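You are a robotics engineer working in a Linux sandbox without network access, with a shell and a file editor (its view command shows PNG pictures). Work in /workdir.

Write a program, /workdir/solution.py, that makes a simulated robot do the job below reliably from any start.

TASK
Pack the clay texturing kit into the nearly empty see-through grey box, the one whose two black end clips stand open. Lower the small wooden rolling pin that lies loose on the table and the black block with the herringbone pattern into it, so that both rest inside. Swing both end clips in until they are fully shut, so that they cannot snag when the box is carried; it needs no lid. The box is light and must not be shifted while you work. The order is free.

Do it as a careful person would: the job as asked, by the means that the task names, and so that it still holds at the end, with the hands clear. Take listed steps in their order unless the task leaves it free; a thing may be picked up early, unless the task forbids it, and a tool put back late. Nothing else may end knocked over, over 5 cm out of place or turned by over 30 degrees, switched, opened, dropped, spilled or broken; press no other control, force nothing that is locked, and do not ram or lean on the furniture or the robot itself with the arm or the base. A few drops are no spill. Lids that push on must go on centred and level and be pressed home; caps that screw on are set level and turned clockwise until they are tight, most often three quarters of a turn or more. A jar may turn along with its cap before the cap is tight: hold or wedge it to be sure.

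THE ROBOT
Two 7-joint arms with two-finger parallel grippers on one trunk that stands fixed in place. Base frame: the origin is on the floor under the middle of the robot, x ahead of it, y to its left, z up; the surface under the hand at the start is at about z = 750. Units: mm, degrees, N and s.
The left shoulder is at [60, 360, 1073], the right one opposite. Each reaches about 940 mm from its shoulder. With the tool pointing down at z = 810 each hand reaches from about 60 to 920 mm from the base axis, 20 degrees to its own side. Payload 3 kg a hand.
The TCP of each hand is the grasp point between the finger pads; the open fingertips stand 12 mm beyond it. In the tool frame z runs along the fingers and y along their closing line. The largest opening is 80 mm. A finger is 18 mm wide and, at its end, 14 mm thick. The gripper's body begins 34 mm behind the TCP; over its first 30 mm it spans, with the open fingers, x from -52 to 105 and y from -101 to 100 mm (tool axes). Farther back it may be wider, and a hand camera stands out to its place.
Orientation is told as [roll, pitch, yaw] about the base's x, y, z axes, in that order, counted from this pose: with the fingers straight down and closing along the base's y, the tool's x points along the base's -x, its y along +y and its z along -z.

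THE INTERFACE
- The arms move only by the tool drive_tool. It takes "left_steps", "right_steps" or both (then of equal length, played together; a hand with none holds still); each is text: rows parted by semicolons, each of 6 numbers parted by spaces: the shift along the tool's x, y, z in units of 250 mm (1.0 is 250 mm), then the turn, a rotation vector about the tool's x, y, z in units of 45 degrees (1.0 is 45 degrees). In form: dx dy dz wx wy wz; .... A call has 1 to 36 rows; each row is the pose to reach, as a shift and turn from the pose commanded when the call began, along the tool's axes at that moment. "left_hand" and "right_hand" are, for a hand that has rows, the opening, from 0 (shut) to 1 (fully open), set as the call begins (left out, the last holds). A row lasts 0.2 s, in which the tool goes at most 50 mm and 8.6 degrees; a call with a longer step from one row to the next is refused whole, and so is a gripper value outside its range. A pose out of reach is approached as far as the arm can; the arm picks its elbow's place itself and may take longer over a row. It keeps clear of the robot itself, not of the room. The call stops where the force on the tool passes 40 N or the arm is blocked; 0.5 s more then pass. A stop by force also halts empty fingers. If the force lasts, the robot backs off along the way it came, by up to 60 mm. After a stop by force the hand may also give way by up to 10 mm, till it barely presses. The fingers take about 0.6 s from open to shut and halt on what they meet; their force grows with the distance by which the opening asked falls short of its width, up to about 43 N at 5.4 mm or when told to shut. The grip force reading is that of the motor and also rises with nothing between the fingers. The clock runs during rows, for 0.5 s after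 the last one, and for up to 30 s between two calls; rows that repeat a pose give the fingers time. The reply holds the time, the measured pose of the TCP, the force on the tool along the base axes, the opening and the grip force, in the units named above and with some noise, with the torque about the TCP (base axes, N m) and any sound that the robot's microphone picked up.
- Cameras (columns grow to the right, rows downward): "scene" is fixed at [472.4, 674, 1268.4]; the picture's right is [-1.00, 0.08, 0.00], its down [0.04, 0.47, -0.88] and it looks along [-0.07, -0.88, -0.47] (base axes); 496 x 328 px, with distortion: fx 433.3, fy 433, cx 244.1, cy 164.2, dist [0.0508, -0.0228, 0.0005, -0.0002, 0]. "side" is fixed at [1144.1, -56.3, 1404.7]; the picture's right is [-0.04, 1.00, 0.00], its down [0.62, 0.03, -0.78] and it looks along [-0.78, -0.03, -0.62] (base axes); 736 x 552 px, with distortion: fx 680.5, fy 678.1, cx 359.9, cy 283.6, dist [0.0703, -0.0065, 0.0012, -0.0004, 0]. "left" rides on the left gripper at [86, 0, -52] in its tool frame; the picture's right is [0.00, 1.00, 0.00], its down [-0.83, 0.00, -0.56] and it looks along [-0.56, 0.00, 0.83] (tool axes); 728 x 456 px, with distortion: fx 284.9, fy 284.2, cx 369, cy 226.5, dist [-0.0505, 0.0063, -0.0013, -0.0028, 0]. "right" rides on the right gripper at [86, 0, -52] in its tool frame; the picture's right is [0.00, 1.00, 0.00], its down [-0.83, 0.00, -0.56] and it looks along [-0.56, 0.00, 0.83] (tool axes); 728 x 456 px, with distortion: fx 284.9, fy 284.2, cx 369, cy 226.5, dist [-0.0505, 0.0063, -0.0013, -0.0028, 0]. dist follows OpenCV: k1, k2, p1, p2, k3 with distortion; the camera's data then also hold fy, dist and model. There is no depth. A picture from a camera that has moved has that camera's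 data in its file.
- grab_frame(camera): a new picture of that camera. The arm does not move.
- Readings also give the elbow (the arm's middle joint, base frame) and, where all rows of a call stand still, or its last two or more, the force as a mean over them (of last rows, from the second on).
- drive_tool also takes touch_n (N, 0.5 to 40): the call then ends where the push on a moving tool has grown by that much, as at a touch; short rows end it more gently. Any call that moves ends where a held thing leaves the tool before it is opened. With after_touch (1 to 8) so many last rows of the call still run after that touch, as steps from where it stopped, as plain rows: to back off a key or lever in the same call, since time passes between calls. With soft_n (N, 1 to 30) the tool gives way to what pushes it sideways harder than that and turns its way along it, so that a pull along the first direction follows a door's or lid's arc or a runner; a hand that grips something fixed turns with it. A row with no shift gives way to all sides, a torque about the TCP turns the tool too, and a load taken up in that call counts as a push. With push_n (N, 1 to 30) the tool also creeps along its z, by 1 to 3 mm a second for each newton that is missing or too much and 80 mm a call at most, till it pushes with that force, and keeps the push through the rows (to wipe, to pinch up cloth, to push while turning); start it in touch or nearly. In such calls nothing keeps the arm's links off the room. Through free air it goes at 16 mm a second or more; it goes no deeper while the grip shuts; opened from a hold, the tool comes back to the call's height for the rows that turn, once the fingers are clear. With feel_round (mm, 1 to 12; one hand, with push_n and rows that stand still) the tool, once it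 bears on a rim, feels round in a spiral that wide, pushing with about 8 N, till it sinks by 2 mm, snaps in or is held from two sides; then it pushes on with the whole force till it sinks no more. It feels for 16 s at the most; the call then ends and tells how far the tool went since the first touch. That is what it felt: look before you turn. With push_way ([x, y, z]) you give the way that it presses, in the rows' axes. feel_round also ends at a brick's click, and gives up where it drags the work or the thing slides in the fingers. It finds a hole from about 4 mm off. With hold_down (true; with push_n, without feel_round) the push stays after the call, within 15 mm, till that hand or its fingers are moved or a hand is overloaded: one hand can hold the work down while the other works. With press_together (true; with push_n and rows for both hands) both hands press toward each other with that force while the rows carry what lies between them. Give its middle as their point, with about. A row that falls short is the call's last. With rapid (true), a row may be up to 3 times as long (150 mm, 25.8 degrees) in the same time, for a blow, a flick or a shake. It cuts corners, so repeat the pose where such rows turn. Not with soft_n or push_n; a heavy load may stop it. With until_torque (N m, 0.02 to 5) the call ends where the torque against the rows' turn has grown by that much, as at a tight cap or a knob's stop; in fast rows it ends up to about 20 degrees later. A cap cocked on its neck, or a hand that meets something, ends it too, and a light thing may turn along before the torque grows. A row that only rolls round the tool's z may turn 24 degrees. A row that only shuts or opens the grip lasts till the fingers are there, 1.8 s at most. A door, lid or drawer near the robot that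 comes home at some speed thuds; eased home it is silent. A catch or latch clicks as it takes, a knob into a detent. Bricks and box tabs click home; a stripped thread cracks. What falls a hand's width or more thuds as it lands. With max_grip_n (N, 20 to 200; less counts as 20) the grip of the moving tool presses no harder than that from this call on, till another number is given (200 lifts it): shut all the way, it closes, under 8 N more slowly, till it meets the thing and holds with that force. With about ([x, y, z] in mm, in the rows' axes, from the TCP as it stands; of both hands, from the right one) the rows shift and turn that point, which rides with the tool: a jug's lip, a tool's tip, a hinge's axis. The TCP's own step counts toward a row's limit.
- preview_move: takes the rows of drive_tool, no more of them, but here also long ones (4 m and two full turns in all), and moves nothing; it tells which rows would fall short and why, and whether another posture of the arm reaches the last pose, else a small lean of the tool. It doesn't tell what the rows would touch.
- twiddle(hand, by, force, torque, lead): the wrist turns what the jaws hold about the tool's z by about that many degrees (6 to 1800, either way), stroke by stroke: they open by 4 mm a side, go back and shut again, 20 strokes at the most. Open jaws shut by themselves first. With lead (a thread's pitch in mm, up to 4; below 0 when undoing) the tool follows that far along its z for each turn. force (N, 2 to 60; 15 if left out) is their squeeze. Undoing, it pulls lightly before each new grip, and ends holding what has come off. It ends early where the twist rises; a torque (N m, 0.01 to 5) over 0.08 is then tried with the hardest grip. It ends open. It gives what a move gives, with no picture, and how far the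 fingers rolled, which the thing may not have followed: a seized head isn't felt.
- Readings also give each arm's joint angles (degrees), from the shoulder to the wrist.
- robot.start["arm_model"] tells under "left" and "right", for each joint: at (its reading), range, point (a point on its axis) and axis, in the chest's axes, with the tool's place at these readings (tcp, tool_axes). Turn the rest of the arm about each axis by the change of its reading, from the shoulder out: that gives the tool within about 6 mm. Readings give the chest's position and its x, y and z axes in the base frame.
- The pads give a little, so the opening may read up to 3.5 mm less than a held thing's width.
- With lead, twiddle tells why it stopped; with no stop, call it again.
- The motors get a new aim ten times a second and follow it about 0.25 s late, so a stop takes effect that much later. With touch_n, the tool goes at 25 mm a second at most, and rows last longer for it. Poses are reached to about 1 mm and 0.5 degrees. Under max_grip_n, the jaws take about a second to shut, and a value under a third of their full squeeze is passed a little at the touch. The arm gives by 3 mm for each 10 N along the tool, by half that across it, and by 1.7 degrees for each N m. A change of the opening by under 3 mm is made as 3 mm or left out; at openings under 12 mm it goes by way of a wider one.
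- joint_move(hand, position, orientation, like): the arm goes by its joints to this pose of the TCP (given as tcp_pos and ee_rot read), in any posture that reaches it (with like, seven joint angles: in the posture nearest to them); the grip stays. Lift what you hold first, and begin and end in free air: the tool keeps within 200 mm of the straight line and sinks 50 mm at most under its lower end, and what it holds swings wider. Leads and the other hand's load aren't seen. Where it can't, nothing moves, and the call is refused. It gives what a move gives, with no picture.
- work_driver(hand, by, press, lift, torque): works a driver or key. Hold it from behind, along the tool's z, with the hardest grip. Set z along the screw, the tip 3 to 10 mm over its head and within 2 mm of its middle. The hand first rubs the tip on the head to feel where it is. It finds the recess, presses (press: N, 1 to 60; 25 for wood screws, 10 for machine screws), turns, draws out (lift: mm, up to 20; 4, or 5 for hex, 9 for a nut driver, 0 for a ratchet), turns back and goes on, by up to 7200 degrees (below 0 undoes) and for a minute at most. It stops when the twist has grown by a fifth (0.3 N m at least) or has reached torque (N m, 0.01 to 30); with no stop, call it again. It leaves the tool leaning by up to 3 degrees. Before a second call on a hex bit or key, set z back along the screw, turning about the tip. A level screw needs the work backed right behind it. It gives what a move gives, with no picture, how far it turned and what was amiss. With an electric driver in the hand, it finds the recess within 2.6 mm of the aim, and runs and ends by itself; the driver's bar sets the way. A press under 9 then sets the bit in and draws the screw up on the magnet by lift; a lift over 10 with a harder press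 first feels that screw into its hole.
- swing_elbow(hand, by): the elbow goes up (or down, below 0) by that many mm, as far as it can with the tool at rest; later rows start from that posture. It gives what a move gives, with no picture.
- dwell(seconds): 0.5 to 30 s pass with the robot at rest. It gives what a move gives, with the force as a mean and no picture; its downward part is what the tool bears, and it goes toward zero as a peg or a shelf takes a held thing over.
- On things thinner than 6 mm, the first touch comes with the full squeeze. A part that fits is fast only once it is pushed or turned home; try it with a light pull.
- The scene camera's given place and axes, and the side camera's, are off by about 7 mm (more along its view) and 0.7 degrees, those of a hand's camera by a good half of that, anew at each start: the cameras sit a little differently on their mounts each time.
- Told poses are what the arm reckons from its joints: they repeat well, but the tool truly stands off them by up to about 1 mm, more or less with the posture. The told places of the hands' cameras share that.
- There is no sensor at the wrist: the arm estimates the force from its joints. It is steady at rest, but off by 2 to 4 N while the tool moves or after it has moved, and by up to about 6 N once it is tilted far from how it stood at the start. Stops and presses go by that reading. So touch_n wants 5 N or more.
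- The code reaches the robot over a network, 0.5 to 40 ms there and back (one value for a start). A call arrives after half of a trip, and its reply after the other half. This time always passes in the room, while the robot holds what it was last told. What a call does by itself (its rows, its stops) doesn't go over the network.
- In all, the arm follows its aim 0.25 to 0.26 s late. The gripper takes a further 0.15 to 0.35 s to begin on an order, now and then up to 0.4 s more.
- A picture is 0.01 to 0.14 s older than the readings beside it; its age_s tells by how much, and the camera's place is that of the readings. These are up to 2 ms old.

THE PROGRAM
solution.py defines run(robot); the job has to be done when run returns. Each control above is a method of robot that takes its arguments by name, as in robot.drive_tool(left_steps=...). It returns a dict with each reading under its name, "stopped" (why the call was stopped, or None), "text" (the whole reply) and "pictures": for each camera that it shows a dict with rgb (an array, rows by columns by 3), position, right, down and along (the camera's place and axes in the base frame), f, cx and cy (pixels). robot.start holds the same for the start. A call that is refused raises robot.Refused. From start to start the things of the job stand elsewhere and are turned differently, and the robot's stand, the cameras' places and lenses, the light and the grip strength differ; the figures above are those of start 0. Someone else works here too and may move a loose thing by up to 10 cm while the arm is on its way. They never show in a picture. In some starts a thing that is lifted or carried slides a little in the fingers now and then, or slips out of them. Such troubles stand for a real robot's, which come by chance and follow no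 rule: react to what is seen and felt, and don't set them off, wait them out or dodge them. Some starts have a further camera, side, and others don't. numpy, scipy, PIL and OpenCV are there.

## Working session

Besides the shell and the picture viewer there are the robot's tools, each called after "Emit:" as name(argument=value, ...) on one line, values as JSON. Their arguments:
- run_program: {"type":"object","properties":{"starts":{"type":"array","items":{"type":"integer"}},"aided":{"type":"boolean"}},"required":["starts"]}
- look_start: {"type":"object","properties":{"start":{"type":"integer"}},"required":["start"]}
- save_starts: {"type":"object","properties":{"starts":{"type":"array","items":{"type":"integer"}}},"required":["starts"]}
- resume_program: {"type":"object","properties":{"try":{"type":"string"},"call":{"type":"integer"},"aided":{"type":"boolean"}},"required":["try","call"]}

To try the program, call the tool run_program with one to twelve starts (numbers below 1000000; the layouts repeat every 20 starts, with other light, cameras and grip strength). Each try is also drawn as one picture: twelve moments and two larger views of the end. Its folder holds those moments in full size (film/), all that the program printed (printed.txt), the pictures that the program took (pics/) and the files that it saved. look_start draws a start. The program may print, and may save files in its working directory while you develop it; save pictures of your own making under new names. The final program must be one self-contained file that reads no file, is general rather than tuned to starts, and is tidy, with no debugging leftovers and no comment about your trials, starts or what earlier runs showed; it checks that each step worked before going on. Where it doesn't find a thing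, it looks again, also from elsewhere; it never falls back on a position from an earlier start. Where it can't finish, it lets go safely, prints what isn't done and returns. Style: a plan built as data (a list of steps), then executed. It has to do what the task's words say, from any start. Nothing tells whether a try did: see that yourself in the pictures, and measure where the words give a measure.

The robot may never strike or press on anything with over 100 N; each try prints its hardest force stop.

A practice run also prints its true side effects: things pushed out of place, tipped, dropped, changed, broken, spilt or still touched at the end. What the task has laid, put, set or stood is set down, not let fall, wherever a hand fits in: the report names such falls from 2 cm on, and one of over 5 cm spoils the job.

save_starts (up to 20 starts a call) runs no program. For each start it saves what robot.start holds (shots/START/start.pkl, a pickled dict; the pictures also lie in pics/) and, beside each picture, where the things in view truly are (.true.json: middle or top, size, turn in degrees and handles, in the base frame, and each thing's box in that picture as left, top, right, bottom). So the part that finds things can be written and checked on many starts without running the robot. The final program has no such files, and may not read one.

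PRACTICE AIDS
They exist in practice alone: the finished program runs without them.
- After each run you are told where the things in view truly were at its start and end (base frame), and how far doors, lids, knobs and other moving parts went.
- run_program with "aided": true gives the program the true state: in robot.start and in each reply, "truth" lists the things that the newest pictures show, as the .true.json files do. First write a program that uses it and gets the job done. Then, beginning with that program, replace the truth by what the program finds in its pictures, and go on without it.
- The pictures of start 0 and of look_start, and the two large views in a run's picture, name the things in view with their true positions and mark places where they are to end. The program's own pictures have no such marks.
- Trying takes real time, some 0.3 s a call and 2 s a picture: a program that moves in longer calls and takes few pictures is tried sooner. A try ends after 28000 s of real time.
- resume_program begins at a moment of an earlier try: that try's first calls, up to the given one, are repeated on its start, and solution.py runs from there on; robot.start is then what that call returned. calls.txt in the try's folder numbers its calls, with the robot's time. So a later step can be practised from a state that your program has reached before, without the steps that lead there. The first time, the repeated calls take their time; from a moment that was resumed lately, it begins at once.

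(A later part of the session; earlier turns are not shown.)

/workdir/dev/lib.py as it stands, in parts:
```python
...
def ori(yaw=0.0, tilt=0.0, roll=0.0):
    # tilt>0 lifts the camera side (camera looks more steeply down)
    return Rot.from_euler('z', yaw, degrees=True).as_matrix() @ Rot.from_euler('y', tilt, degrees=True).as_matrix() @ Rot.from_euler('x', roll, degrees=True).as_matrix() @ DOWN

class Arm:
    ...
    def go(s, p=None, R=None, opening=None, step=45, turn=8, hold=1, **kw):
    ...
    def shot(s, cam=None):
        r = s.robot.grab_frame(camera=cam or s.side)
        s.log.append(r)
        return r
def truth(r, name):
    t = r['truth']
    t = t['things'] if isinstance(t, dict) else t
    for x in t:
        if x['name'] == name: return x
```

View /workdir/pics/m.png

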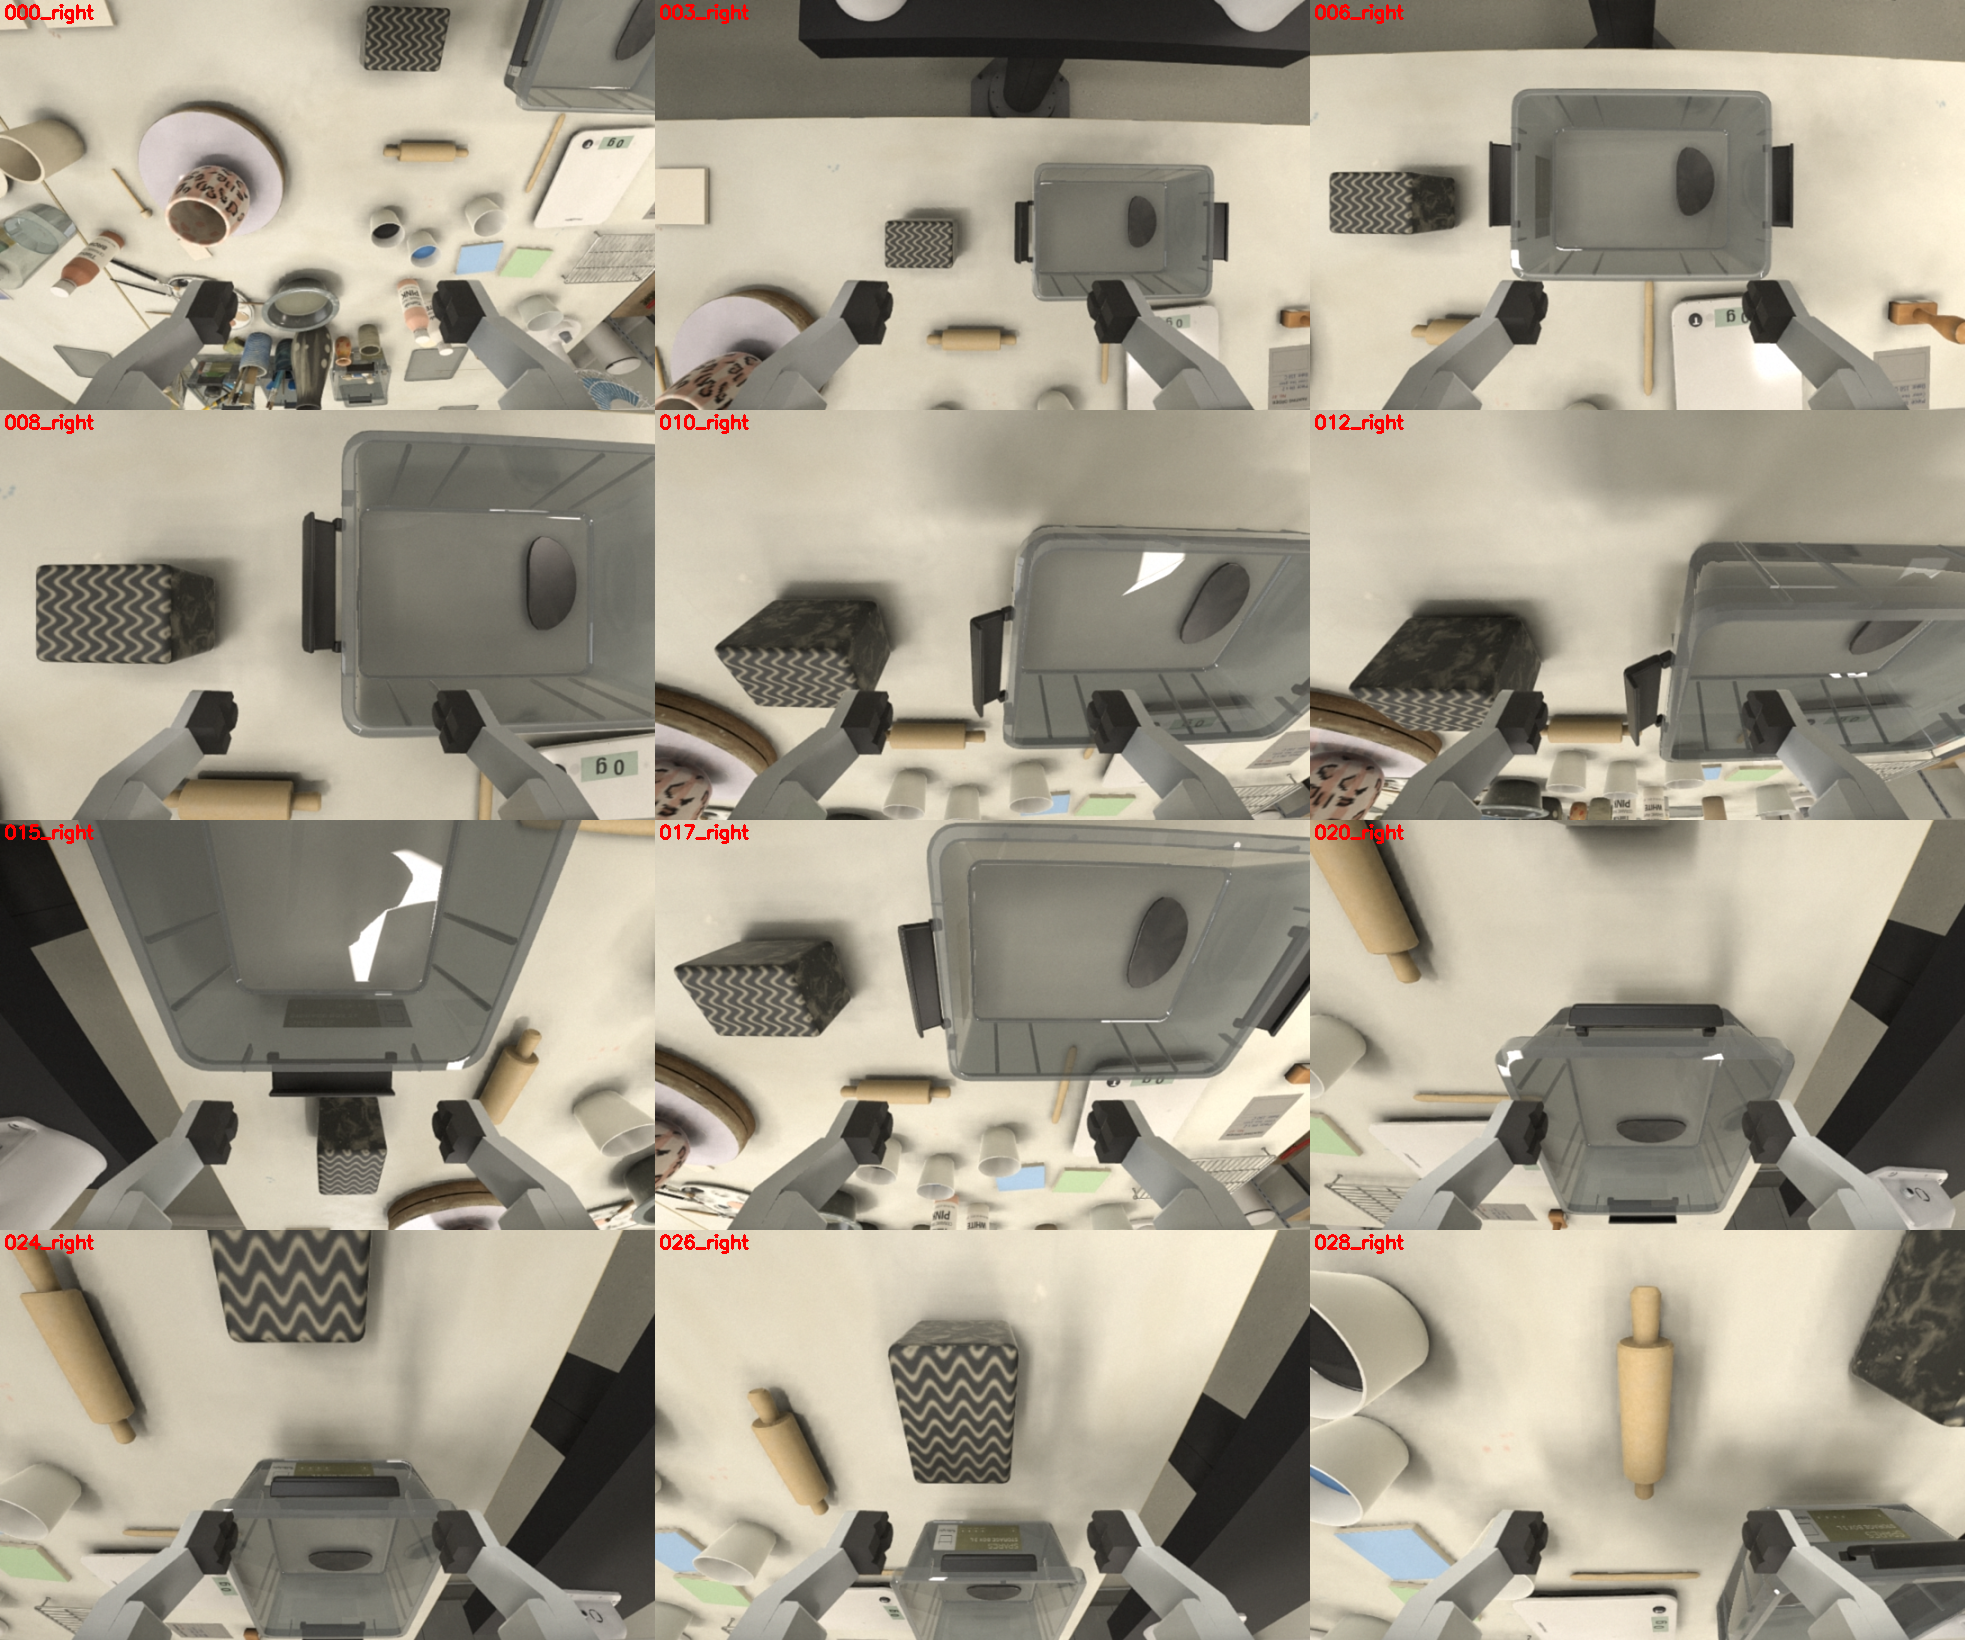

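```bash
cd /workdir; python3 - <<'E'
import cv2,numpy as np
a=cv2.imread('runs/002_start0/pics/021_side.png'); b=cv2.imread('runs/002_start0/pics/029_side.png')
c=cv2.imread('runs/002_start0/pics/022_scene.png'); d=cv2.imread('runs/002_start0/pics/030_scene.png')
f=lambda i:cv2.resize(i,(920,int(i.shape[0]*920/i.shape[1])),interpolation=cv2.INTER_CUBIC)
cv2.imwrite('pics/m.png',np.vstack([np.hstack([f(a),f(b)]),np.hstack([f(c),f(d)])]))
E
```

```text
(no output)
```

View /workdir/pics/m.png

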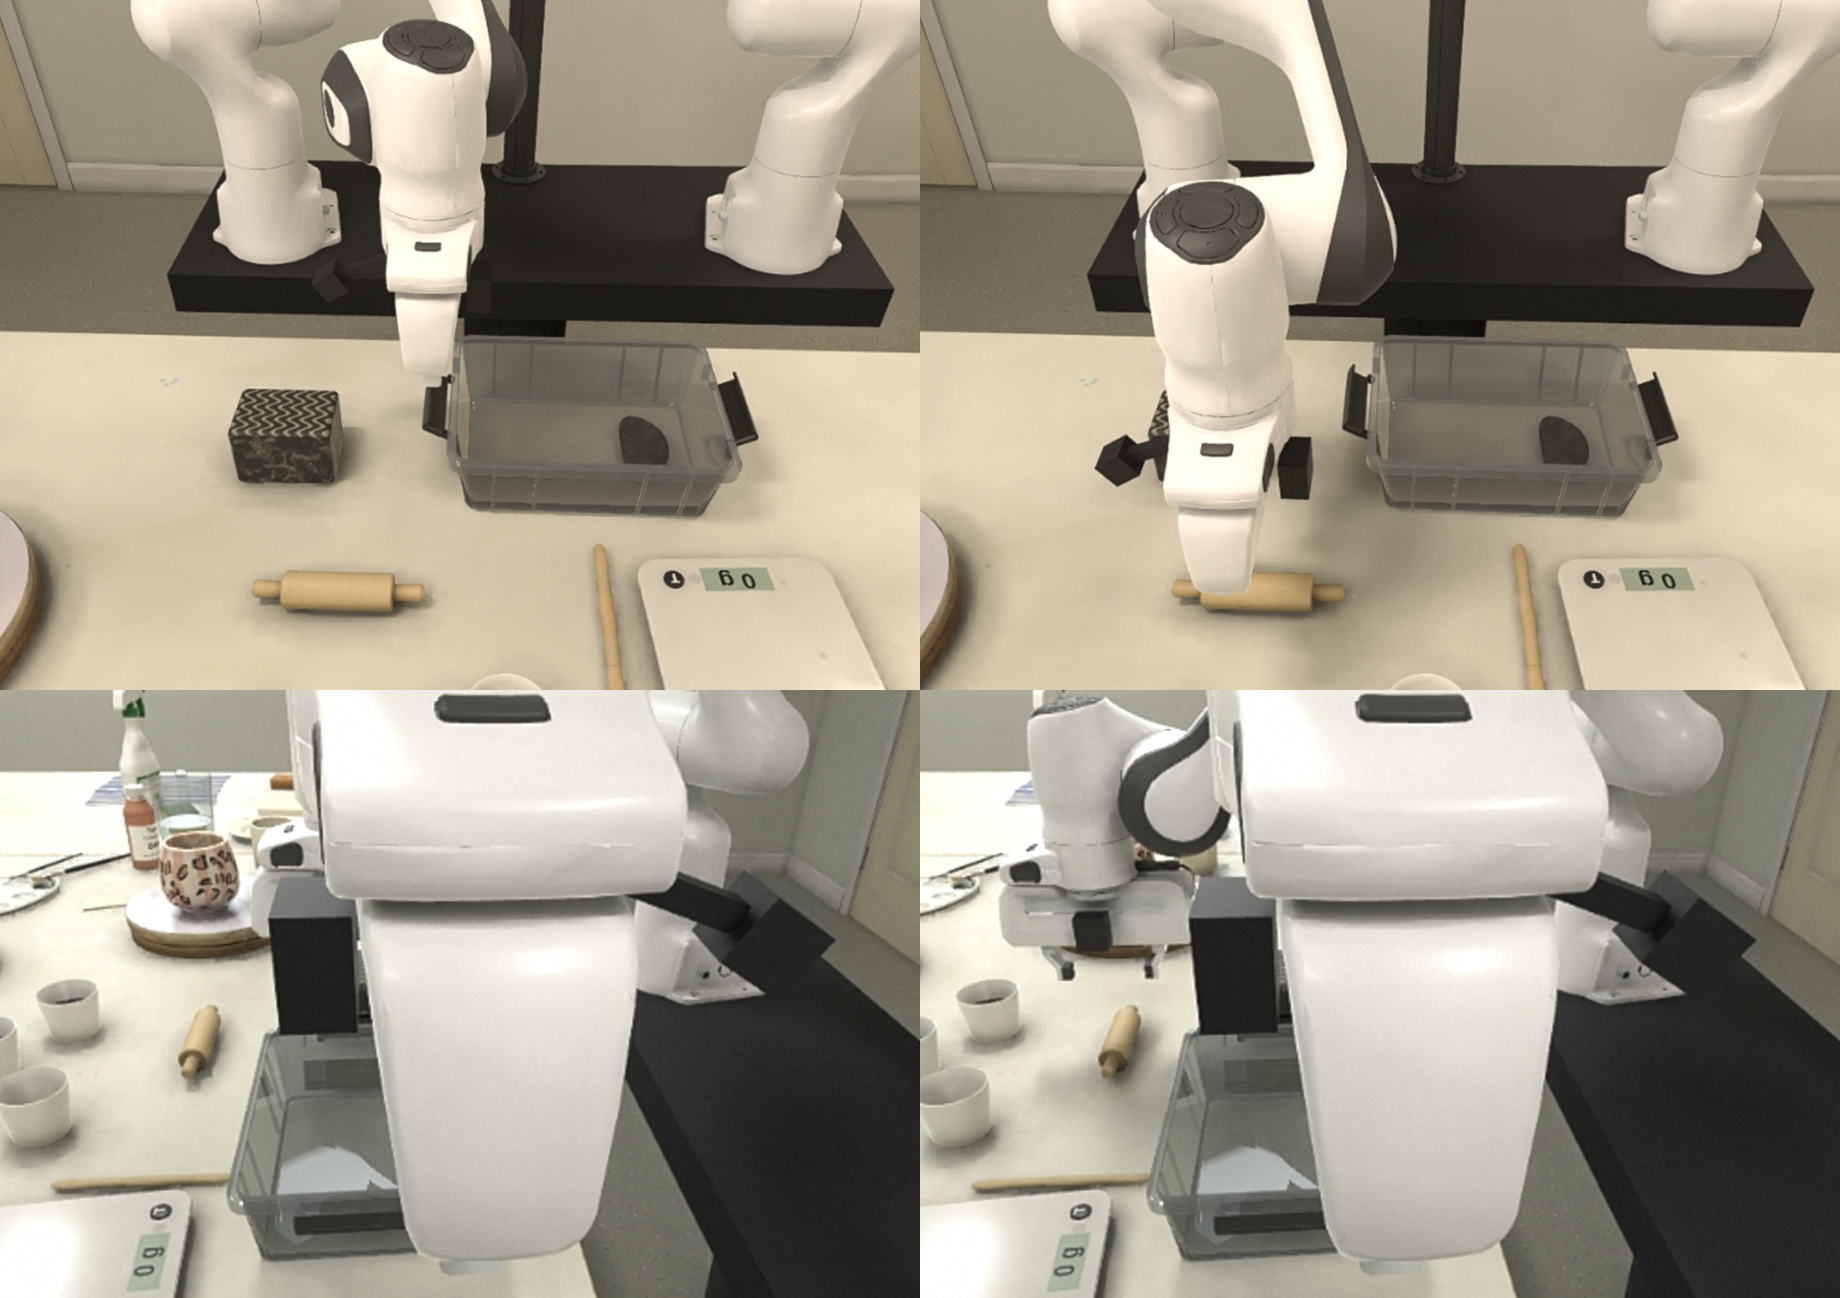

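```bash
cd /workdir; cat > dev/geo.py <<'E'
import pickle, numpy as np, cv2, time
from scipy.spatial.transform import Rotation as Rot
from scipy.optimize import least_squares
class View:
    def __init__(s, pic, fix=None):
        s.pic=pic; s.rgb=pic['rgb']
        s.K=np.array([[pic['f'],0,pic['cx']],[0,pic.get('fy',pic['f']),pic['cy']],[0,0,1.]])
        s.dist=np.array(pic.get('dist',np.zeros(5)),float)
        R=np.array([pic['right'],pic['down'],pic['along']],float).T
        u,_,vt=np.linalg.svd(R); s.R0=u@vt; s.p0=np.array(pic['position'],float)
        s.set(np.zeros(6) if fix is None else fix)
    def set(s,x):
        s.p=s.p0+s.R0@x[:3]; s.R=s.R0@Rot.from_rotvec(x[3:],degrees=True).as_matrix()
    def proj(s,P):
        c=(np.asarray(P,float).reshape(-1,3)-s.p)@s.R
        x,y=c[:,0]/c[:,2],c[:,1]/c[:,2]; r=x*x+y*y; k1,k2,p1,p2,k3=s.dist
        g=1+r*(k1+r*(k2+r*k3))
        return np.c_[s.K[0,0]*(x*g+2*p1*x*y+p2*(r+2*x*x))+s.K[0,2], s.K[1,1]*(y*g+p1*(r+2*y*y)+2*p2*x*y)+s.K[1,2]]
    def norm(s,uv):
        n=cv2.undistortPointsIter(np.asarray(uv,float).reshape(-1,1,2),s.K,s.dist,None,None,(3,30,1e-8)).reshape(-1,2)
        return np.c_[n,np.ones(len(n))]
    def onz(s,uv,z):
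        d=s.norm(uv)@s.R.T
        return s.p+d*((z-s.p[2])/d[:,2])[:,None]
def calib(views,verbose=True):
    sift=cv2.SIFT_create(1500,contrastThreshold=0.02)
    F=[]
    for v in views:
        g=cv2.cvtColor(v.rgb,cv2.COLOR_RGB2GRAY)
        k,d=sift.detectAndCompute(g,None); uv=np.array([q.pt for q in k])
        F.append((uv,v.norm(uv),d))
    M=[]
    for i in range(len(views)):
        for j in range(i):
            if np.linalg.norm(views[i].p0-views[j].p0)<30: continue
            m=cv2.BFMatcher().knnMatch(F[i][2],F[j][2],k=2)
            m=[(a.queryIdx,a.trainIdx) for a,b in m if a.distance<0.75*b.distance]
            m=np.array([(a,b) for a,b in m if np.linalg.norm(F[i][0][a]-F[j][0][b])>4]).reshape(-1,2).astype(int)
            if len(m): M.append((i,j,F[i][1][m[:,0]],F[j][1][m[:,1]]))
    def epi(x):
        for v in views: v.set(x)
        out=[]
        for i,j,a,b in M:
            A=a@views[i].R.T; B=b@views[j].R.T; t=views[j].p-views[i].p
            e=(np.cross(A,B)@t); la=(np.cross(B,t)@views[i].R)[:,:2]; lb=(np.cross(t,A)@views[j].R)[:,:2]
            out.append(e/np.sqrt((la**2).sum(1)+(lb**2).sum(1))*285)
        return np.concatenate(out)
    x=np.zeros(6); pr=np.array([3,3,3,.4,.4,.4])
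    for th in (12,4,1.5):
        k=np.abs(epi(x))<th
        r=least_squares(lambda x:np.r_[epi(x)[k]/0.5,x/pr],x,loss='soft_l1'); x=r.x
        if verbose: print(th,k.sum(),len(k),x.round(2),np.median(np.abs(epi(x)[k])).round(2),np.sqrt(np.diag(np.linalg.inv(r.jac.T@r.jac))).round(2))
    epi(x)
    return x
E
cat > dev/t1.py <<'E'
from geo import *
log=pickle.load(open('/workdir/runs/002_start0/log.pkl','rb'))
V=[View(r['pictures']['right']) for r in log if 'right' in r['pictures']]
t=time.time(); x=calib(V); print(time.time()-t)
pickle.dump(x,open('/workdir/dev/x0.pkl','wb'))
def ortho(v,z,cx,cy,w,h,res):
    X,Y=np.meshgrid(cx+np.arange(-h/2,h/2,res),cy+np.arange(-w/2,w/2,res),indexing='ij')
    uv=v.proj(np.c_[X.ravel(),Y.ravel(),np.full(X.size,z)]).reshape(X.shape+(2,)).astype(np.float32)
    return cv2.remap(v.rgb,uv[...,0],uv[...,1],cv2.INTER_CUBIC)[:,:,::-1].copy()
ims=[]
for k,z in ((1,832),(1,753),(2,832),(2,753)):
    im=ortho(V[k],z,500,50,360,240,0.4)
    for d in range(-160,161,10):
        u=int((d+180)/0.4); cv2.line(im,(u,290),(u,310 if d%50 else 330),(0,0,255),1)
        u=int((d+120)/0.4); cv2.line(im,(440,u),(460 if d%50 else 480,u),(0,0,255),1)
    ims.append(im)
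cv2.imwrite('/workdir/pics/m.png',np.vstack([np.hstack(ims[:2]),np.hstack(ims[2:])]))
E
cd dev; python3 t1.py
```

```text
12 812 2258 [-1.54  0.38  2.5  -0.02  0.11 -0.07] 0.63 [0.16 0.17 0.39 0.03 0.03 0.02]
4 639 2258 [-1.77  0.83  2.    0.03  0.17 -0.07] 0.35 [0.13 0.15 0.35 0.03 0.02 0.02]
1.5 493 2258 [-1.98  0.99  1.45  0.07  0.22 -0.1 ] 0.22 [0.13 0.15 0.34 0.03 0.02 0.02]
1.0369799137115479
```

View /workdir/pics/m.png

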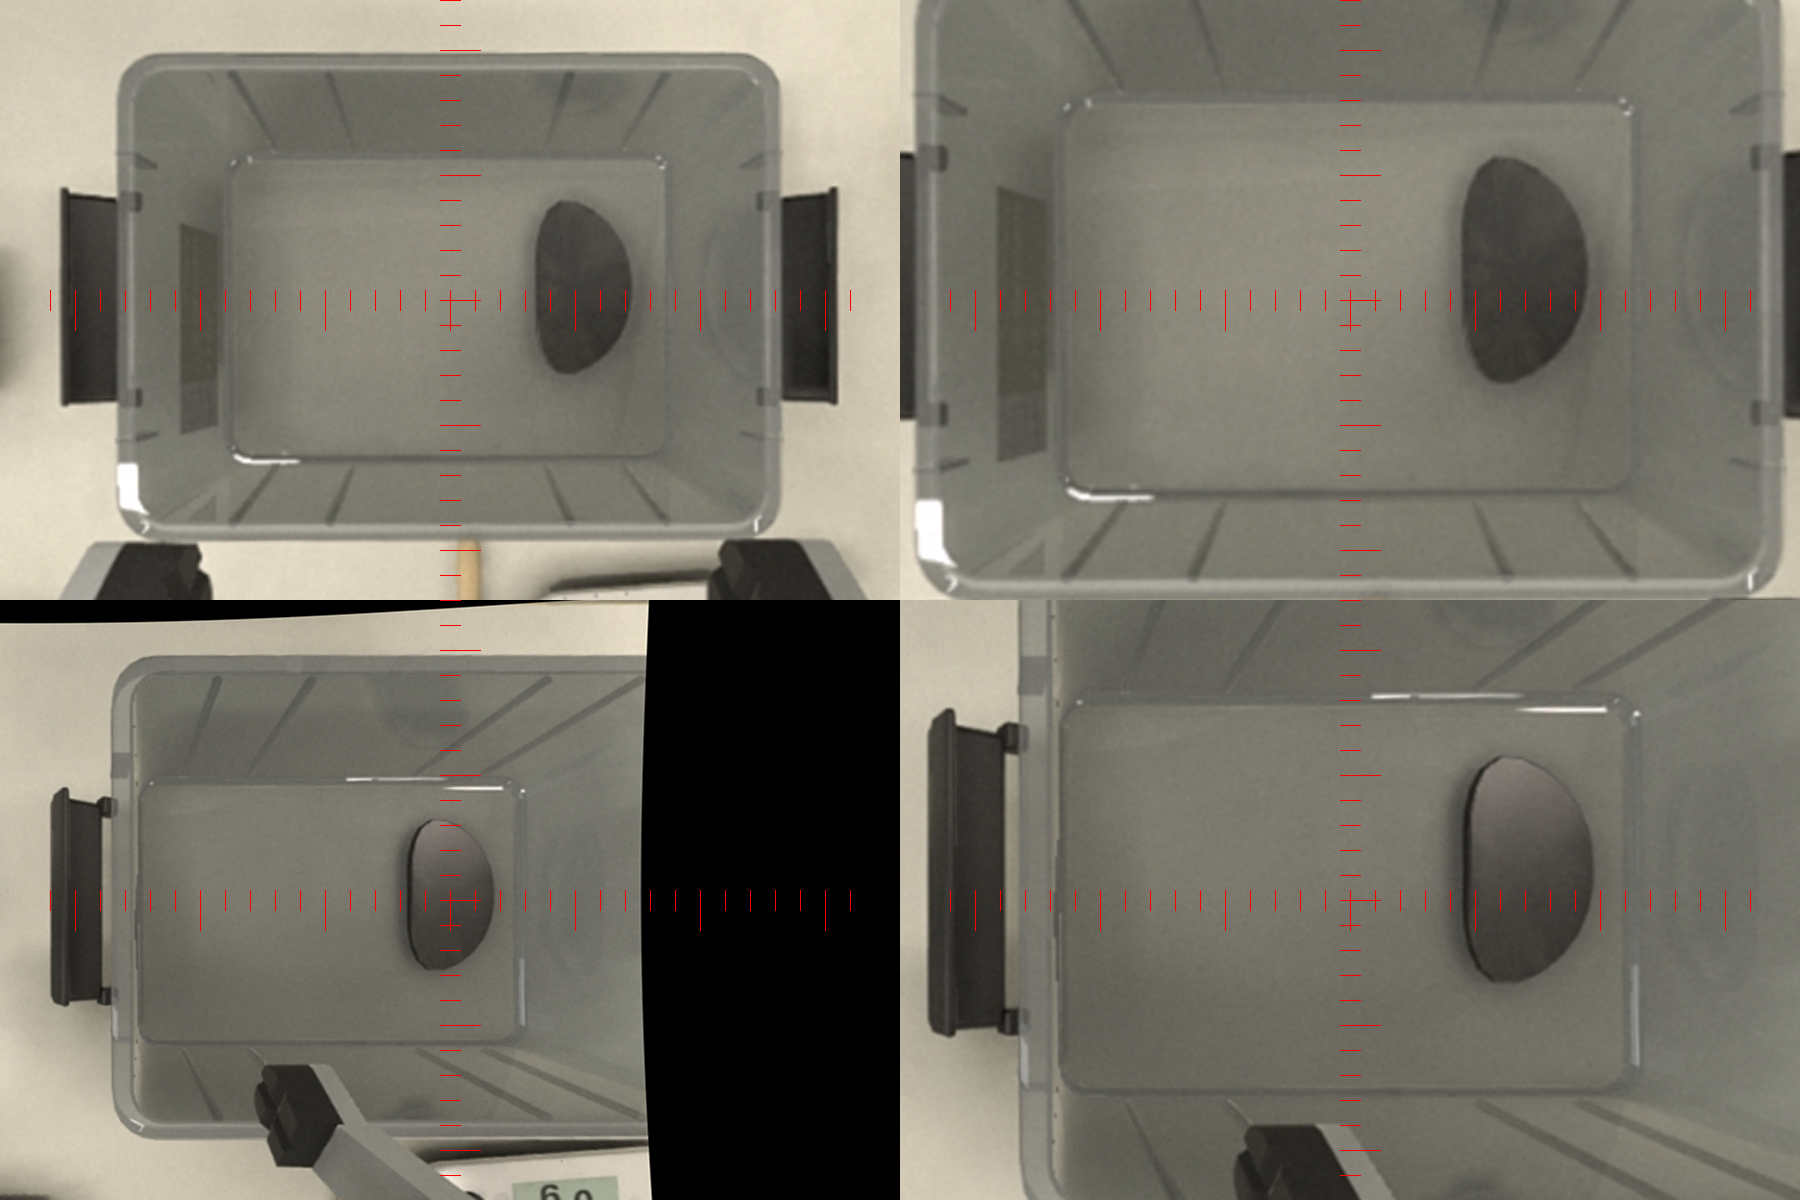

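```bash
cd /workdir; cat > dev/e2.py <<'E'
def show(a, cam=None):
    r = a.shot(cam)
    print('   T', [(t['name'][-10:], t['centre'], t.get('yaw', t.get('now')), t.get('tilt')) for t in r['truth'] if any(k in t['name'] for k in ('spares', 'roller', 'pattern'))])
    return r
def txt(r):
    print('   X', [l for l in r['text'].split('\n') if not l.startswith(('left_', 'right', 'chest', 'clock'))])
def run(robot):
    log = []
    R = Arm(robot, 'right', log); L = Arm(robot, 'left', log)
    c = np.array(truth(robot.start, 'spares box')['centre'], float)
    L.go([450, 450, 1100], ori(0))
    p = np.array(truth(robot.start, 'thick wooden roller')['centre'], float)
    R.go([p[0], p[1] - 30, 900], ori(-90), 55); r = show(R)
    p = np.array(truth(r, 'thick wooden roller')['centre'], float)
    rows = '; '.join(' '.join('%.4f' % v for v in q) for q in [[0, 0, .5, 0, 0, 0], [0, 2.5, .5, 0, 0, 0], [0, 0, 0, 0, 0, 1]])
    pv = robot.preview_move(right_steps=rows); print(pv)
    R.go([p[0], p[1] - 30, 772], step=25); show(R)
    txt(R.go(opening=0, hold=5)); show(R)
    R.go([p[0], p[1] - 30, 880], step=25); show(R); print(robot.dwell(seconds=1)['right_ft_force'])
    R.go([c[0] + 30, c[1] + 10, 880], ori(0)); show(R)
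    R.go([c[0] + 30, c[1] + 10, 800], step=15); show(R); show(R, 'side')
    txt(R.go([c[0] + 30, c[1] + 10, 770], step=3, touch_n=6)); show(R); show(R, 'side')
    R.go(opening=46, hold=4); show(R)
    R.go([c[0] + 30, c[1] + 10, 900], step=20); show(R)
    p = np.array(truth(robot.start, 'black pattern block')['centre'], float)
    R.go([p[0], p[1], 900], ori(90), 80); r = show(R)
    p = np.array(truth(r, 'black pattern block')['centre'], float)
    R.go([p[0], p[1], 808], step=15); show(R)
    txt(R.go(opening=0, hold=5)); show(R)
    R.go([p[0], p[1], 915], step=25); show(R); print(robot.dwell(seconds=1)['right_ft_force'])
    R.go([c[0], c[1] - 55, 915], ori(0)); show(R)
    R.go([c[0], c[1] - 55, 830], step=15); show(R)
    txt(R.go([c[0], c[1] - 55, 805], step=3, touch_n=8)); show(R); show(R, 'side')
    R.go(opening=79, hold=4); show(R)
    R.go([c[0], c[1] - 55, 900], step=20); show(R)
    for A, s in ((R, -1), (L, 1)):
        w = 44
        inner = 122.5
        A.go([c[0], c[1] + s * (inner + w / 2), 900], ori(0), w); show(A)
        A.go([c[0], c[1] + s * (inner + w / 2), 832], step=15); show(A)
        for w, z in ((38, 832), (32, 833), (26, 834), (21, 834), (17, 834), (13, 834)):
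            A.go([c[0], c[1] + s * (inner + w / 2), z])
            txt(A.go(opening=w, hold=4)); show(A)
        show(A, 'side')
        A.go(opening=26, hold=4); show(A)
        A.go([c[0], c[1] + s * (inner + w / 2), 950], step=20); show(A)
        A.go([c[0], c[1] + s * 300, 1000])
    R.go([c[0] + 60, c[1], 1000], ori(0, 34), 80); show(R); show(R, 'side')
    pickle.dump(log, open('log.pkl', 'wb'))
E
cat dev/lib.py dev/e2.py > solution.py
```

```text
(no output)
```

Emit:
run_program(starts=[0], aided=true)

```text
start 0: the program ran to its end; ended at 101 s after 102 calls; force stops 0; side effects: box was pushed out of place; box is still touched; box back clip is still touched; picture: runs/003_start0/film.png
truly, at the start (base frame, mm): thick wooden roller middle [690.0, -175.0, 766.0], turned -90.0 degrees; spares box middle [500.0, 50.0, 791.0], turned 0.0 degrees; black pattern block middle [520.0, -250.0, 786.0], turned -90.0 degrees; spares box front clip middle [500.0, -101.0, 821.0], turned to 60.4 degrees (shut 0.0, open 120.0); spares box back clip middle [500.0, 201.0, 821.0], turned to 60.4 degrees (shut 0.0, open 120.0); black kidney rib middle [490.0, 118.0, 756.0]; kitchen scale tare button middle [668.0, 119.0, 769.0], slid to -0.0 (shut 0.0, open 2.0); leopard spotted pot middle [747.0, -537.0, 845.0], turned -90.0 degrees; kitchen scale middle [750.0, 180.0, 759.0], turned -86.0 degrees; wooden stirring stick middle [700.0, 60.0, 754.0], turned 0.0 degrees; rubber stamp middle [670.0, 430.0, 789.0], turned -90.0 degrees; lilac turntable middle [739.0, -554.0, 782.0], turned to -0.0 degrees (shut 0.0, open 360.0)
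truly, at the end (base frame, mm): thick wooden roller middle [501.0, 228.0, 867.0], turned 0.0 degrees; spares box middle [500.0, 242.0, 900.0], turned 0.0 degrees; black pattern block middle [501.0, 173.0, 857.0], turned 180.0 degrees; spares box front clip middle [500.0, 104.0, 861.0], turned to 0.0 degrees (shut 0.0, open 120.0); spares box back clip middle [501.0, 362.0, 990.0], turned to 120.0 degrees (shut 0.0, open 120.0); black kidney rib middle [492.0, 263.0, 872.0]; kitchen scale tare button middle [668.0, 119.0, 769.0], slid to -0.0 (shut 0.0, open 2.0); wooden stirring stick middle [700.0, 60.0, 754.0], turned 0.0 degrees; rubber stamp middle [670.0, 430.0, 789.0], turned -90.0 degrees; kitchen scale middle [750.0, 180.0, 759.0], turned -86.0 degrees; mixing cup middle [820.0, -30.0, 778.0], turned -90.0 degrees; order ticket middle [790.0, 430.0, 751.0], its own corners [[725.0, 472.0, 750.0], [730.0, 382.0, 750.0], [855.0, 388.0, 750.0], [850.0, 478.0, 750.0]], 100% lying open
truly, parts that move: spares box front clip turns from 0 (shut) to 120 (open) degrees: 60.4 at the start, 0 to 60.4 on the way, 0 at the end; spares box back clip turns from 0 (shut) to 120 (open) degrees: 60.4 at the start, 60.4 to 120 on the way, 120 at the end; kitchen scale tare button slides from 0 (shut) to 2 (open) mm: -0 at the start, -0 to -0 on the way, -0 at the end; lilac turntable turns from 0 (shut) to 360 (open) degrees: -0 at the start, -0 to -0 on the way, -0 at the end
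79. 834.] -> [499.8 178.6 833.3] [1.3, 0.0, 0.0] F [-0.2  2.3  0.1] open 37.8 40.4 J [16.3, 14.5, 5.7, 141.6, -6.3, 24.6, 27.6] None [] {}
left go [500. 179. 834.] -> [499.9 178.6 833.3] [1.3, 0.0, 0.0] F [-0.2  1.4  0. ] open 37.8 40.0 J [16.2, 14.5, 5.7, 141.6, -6.3, 24.6, 27.6] None [] {}
   X ["left joints allow a turn about the tool's z of: [270.0, -100.0]"]
   T [('den roller', [501.0, 48.0, 770.0], 0.0, 0), ('spares box', [501.0, 36.0, 792.0], 0.0, 0), ('tern block', [501.0, -18.0, 790.0], 180.0, 0), ('front clip', [501.0, -102.0, 829.0], 0.0, None), (' back clip', [500.0, 188.0, 820.0], 67.5, None)]
   T [('den roller', [501.0, 48.0, 770.0], 0.0, 0), ('spares box', [501.0, 36.0, 792.0], 0.0, 0), ('tern block', [501.0, -18.0, 790.0], 180.0, 0), ('front clip', [501.0, -102.0, 829.0], 0.0, None), (' back clip', [500.0, 188.0, 820.0], 67.5, None)]
left go [500. 179. 834.] -> [499.9 178.6 833.3] [1.3, 0.0, 0.0] F [-0.1  1.3 -0.4] open 37.8 39.7 J [16.2, 14.5, 5.7, 141.6, -6.3, 24.6, 27.6] None [] {}
   T [('den roller', [501.0, 48.0, 770.0], 0.0, 0), ('spares box', [501.0, 36.0, 792.0], 0.0, 0), ('tern block', [501.0, -18.0, 790.0], 180.0, 0), ('front clip', [501.0, -102.0, 829.0], 0.0, None), (' back clip', [500.0, 188.0, 820.0], 67.5, None)]
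left go [500. 179. 950.] -> [499.  179.6 950.3] [1.2, 0.3, -0.2] F [ 0.1 -0.5 -6.6] open 44.7 43.4 J [14.8, -1.7, 7.8, 140.2, -1.1, 42.3, 23.3] None [] {}
   T [('den roller', [499.0, 59.0, 816.0], 0.0, 176), ('spares box', [499.0, 72.0, 849.0], 0.0, 32), ('tern block', [500.0, 4.0, 806.0], 180.0, 32), ('front clip', [498.0, -65.0, 808.0], 0.0, None), (' back clip', [499.0, 192.0, 941.0], 120.0, None)]
left go [ 500.  350. 1000.] -> [500.  349.5 999.8] [0.8, -0.1, 0.0] F [ 2.1  1.1 -5.3] open 44.9 42.9 J [5.0, -12.9, -3.4, 144.4, -2.0, 48.5, 3.0] None [] {}
right go [ 560.   50. 1000.] -> [559.4  50.5 999.7] [-0.3, 34.1, -0.1] F [-1.2 -0.5  0.5] open 79.6 0.1 J [18.5, 43.9, 23.5, 66.6, 4.9, 99.3, 39.4] None [] {}
   T [('den roller', [501.0, 227.0, 867.0], 0.0, 177), ('spares box', [500.0, 241.0, 900.0], 0.0, 31), ('tern block', [501.0, 173.0, 858.0], 180.0, 31), ('front clip', [500.0, 104.0, 861.0], 0.0, None), (' back clip', [501.0, 362.0, 990.0], 120.0, None)]
   T [('den roller', [501.0, 228.0, 867.0], 0.0, 177), ('spares box', [500.0, 241.0, 900.0], 0.0, 31), ('tern block', [501.0, 173.0, 857.0], 180.0, 31), ('front clip', [500.0, 104.0, 861.0], 0.0, None), (' back clip', [501.0, 362.0, 990.0], 120.0, None)]
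```

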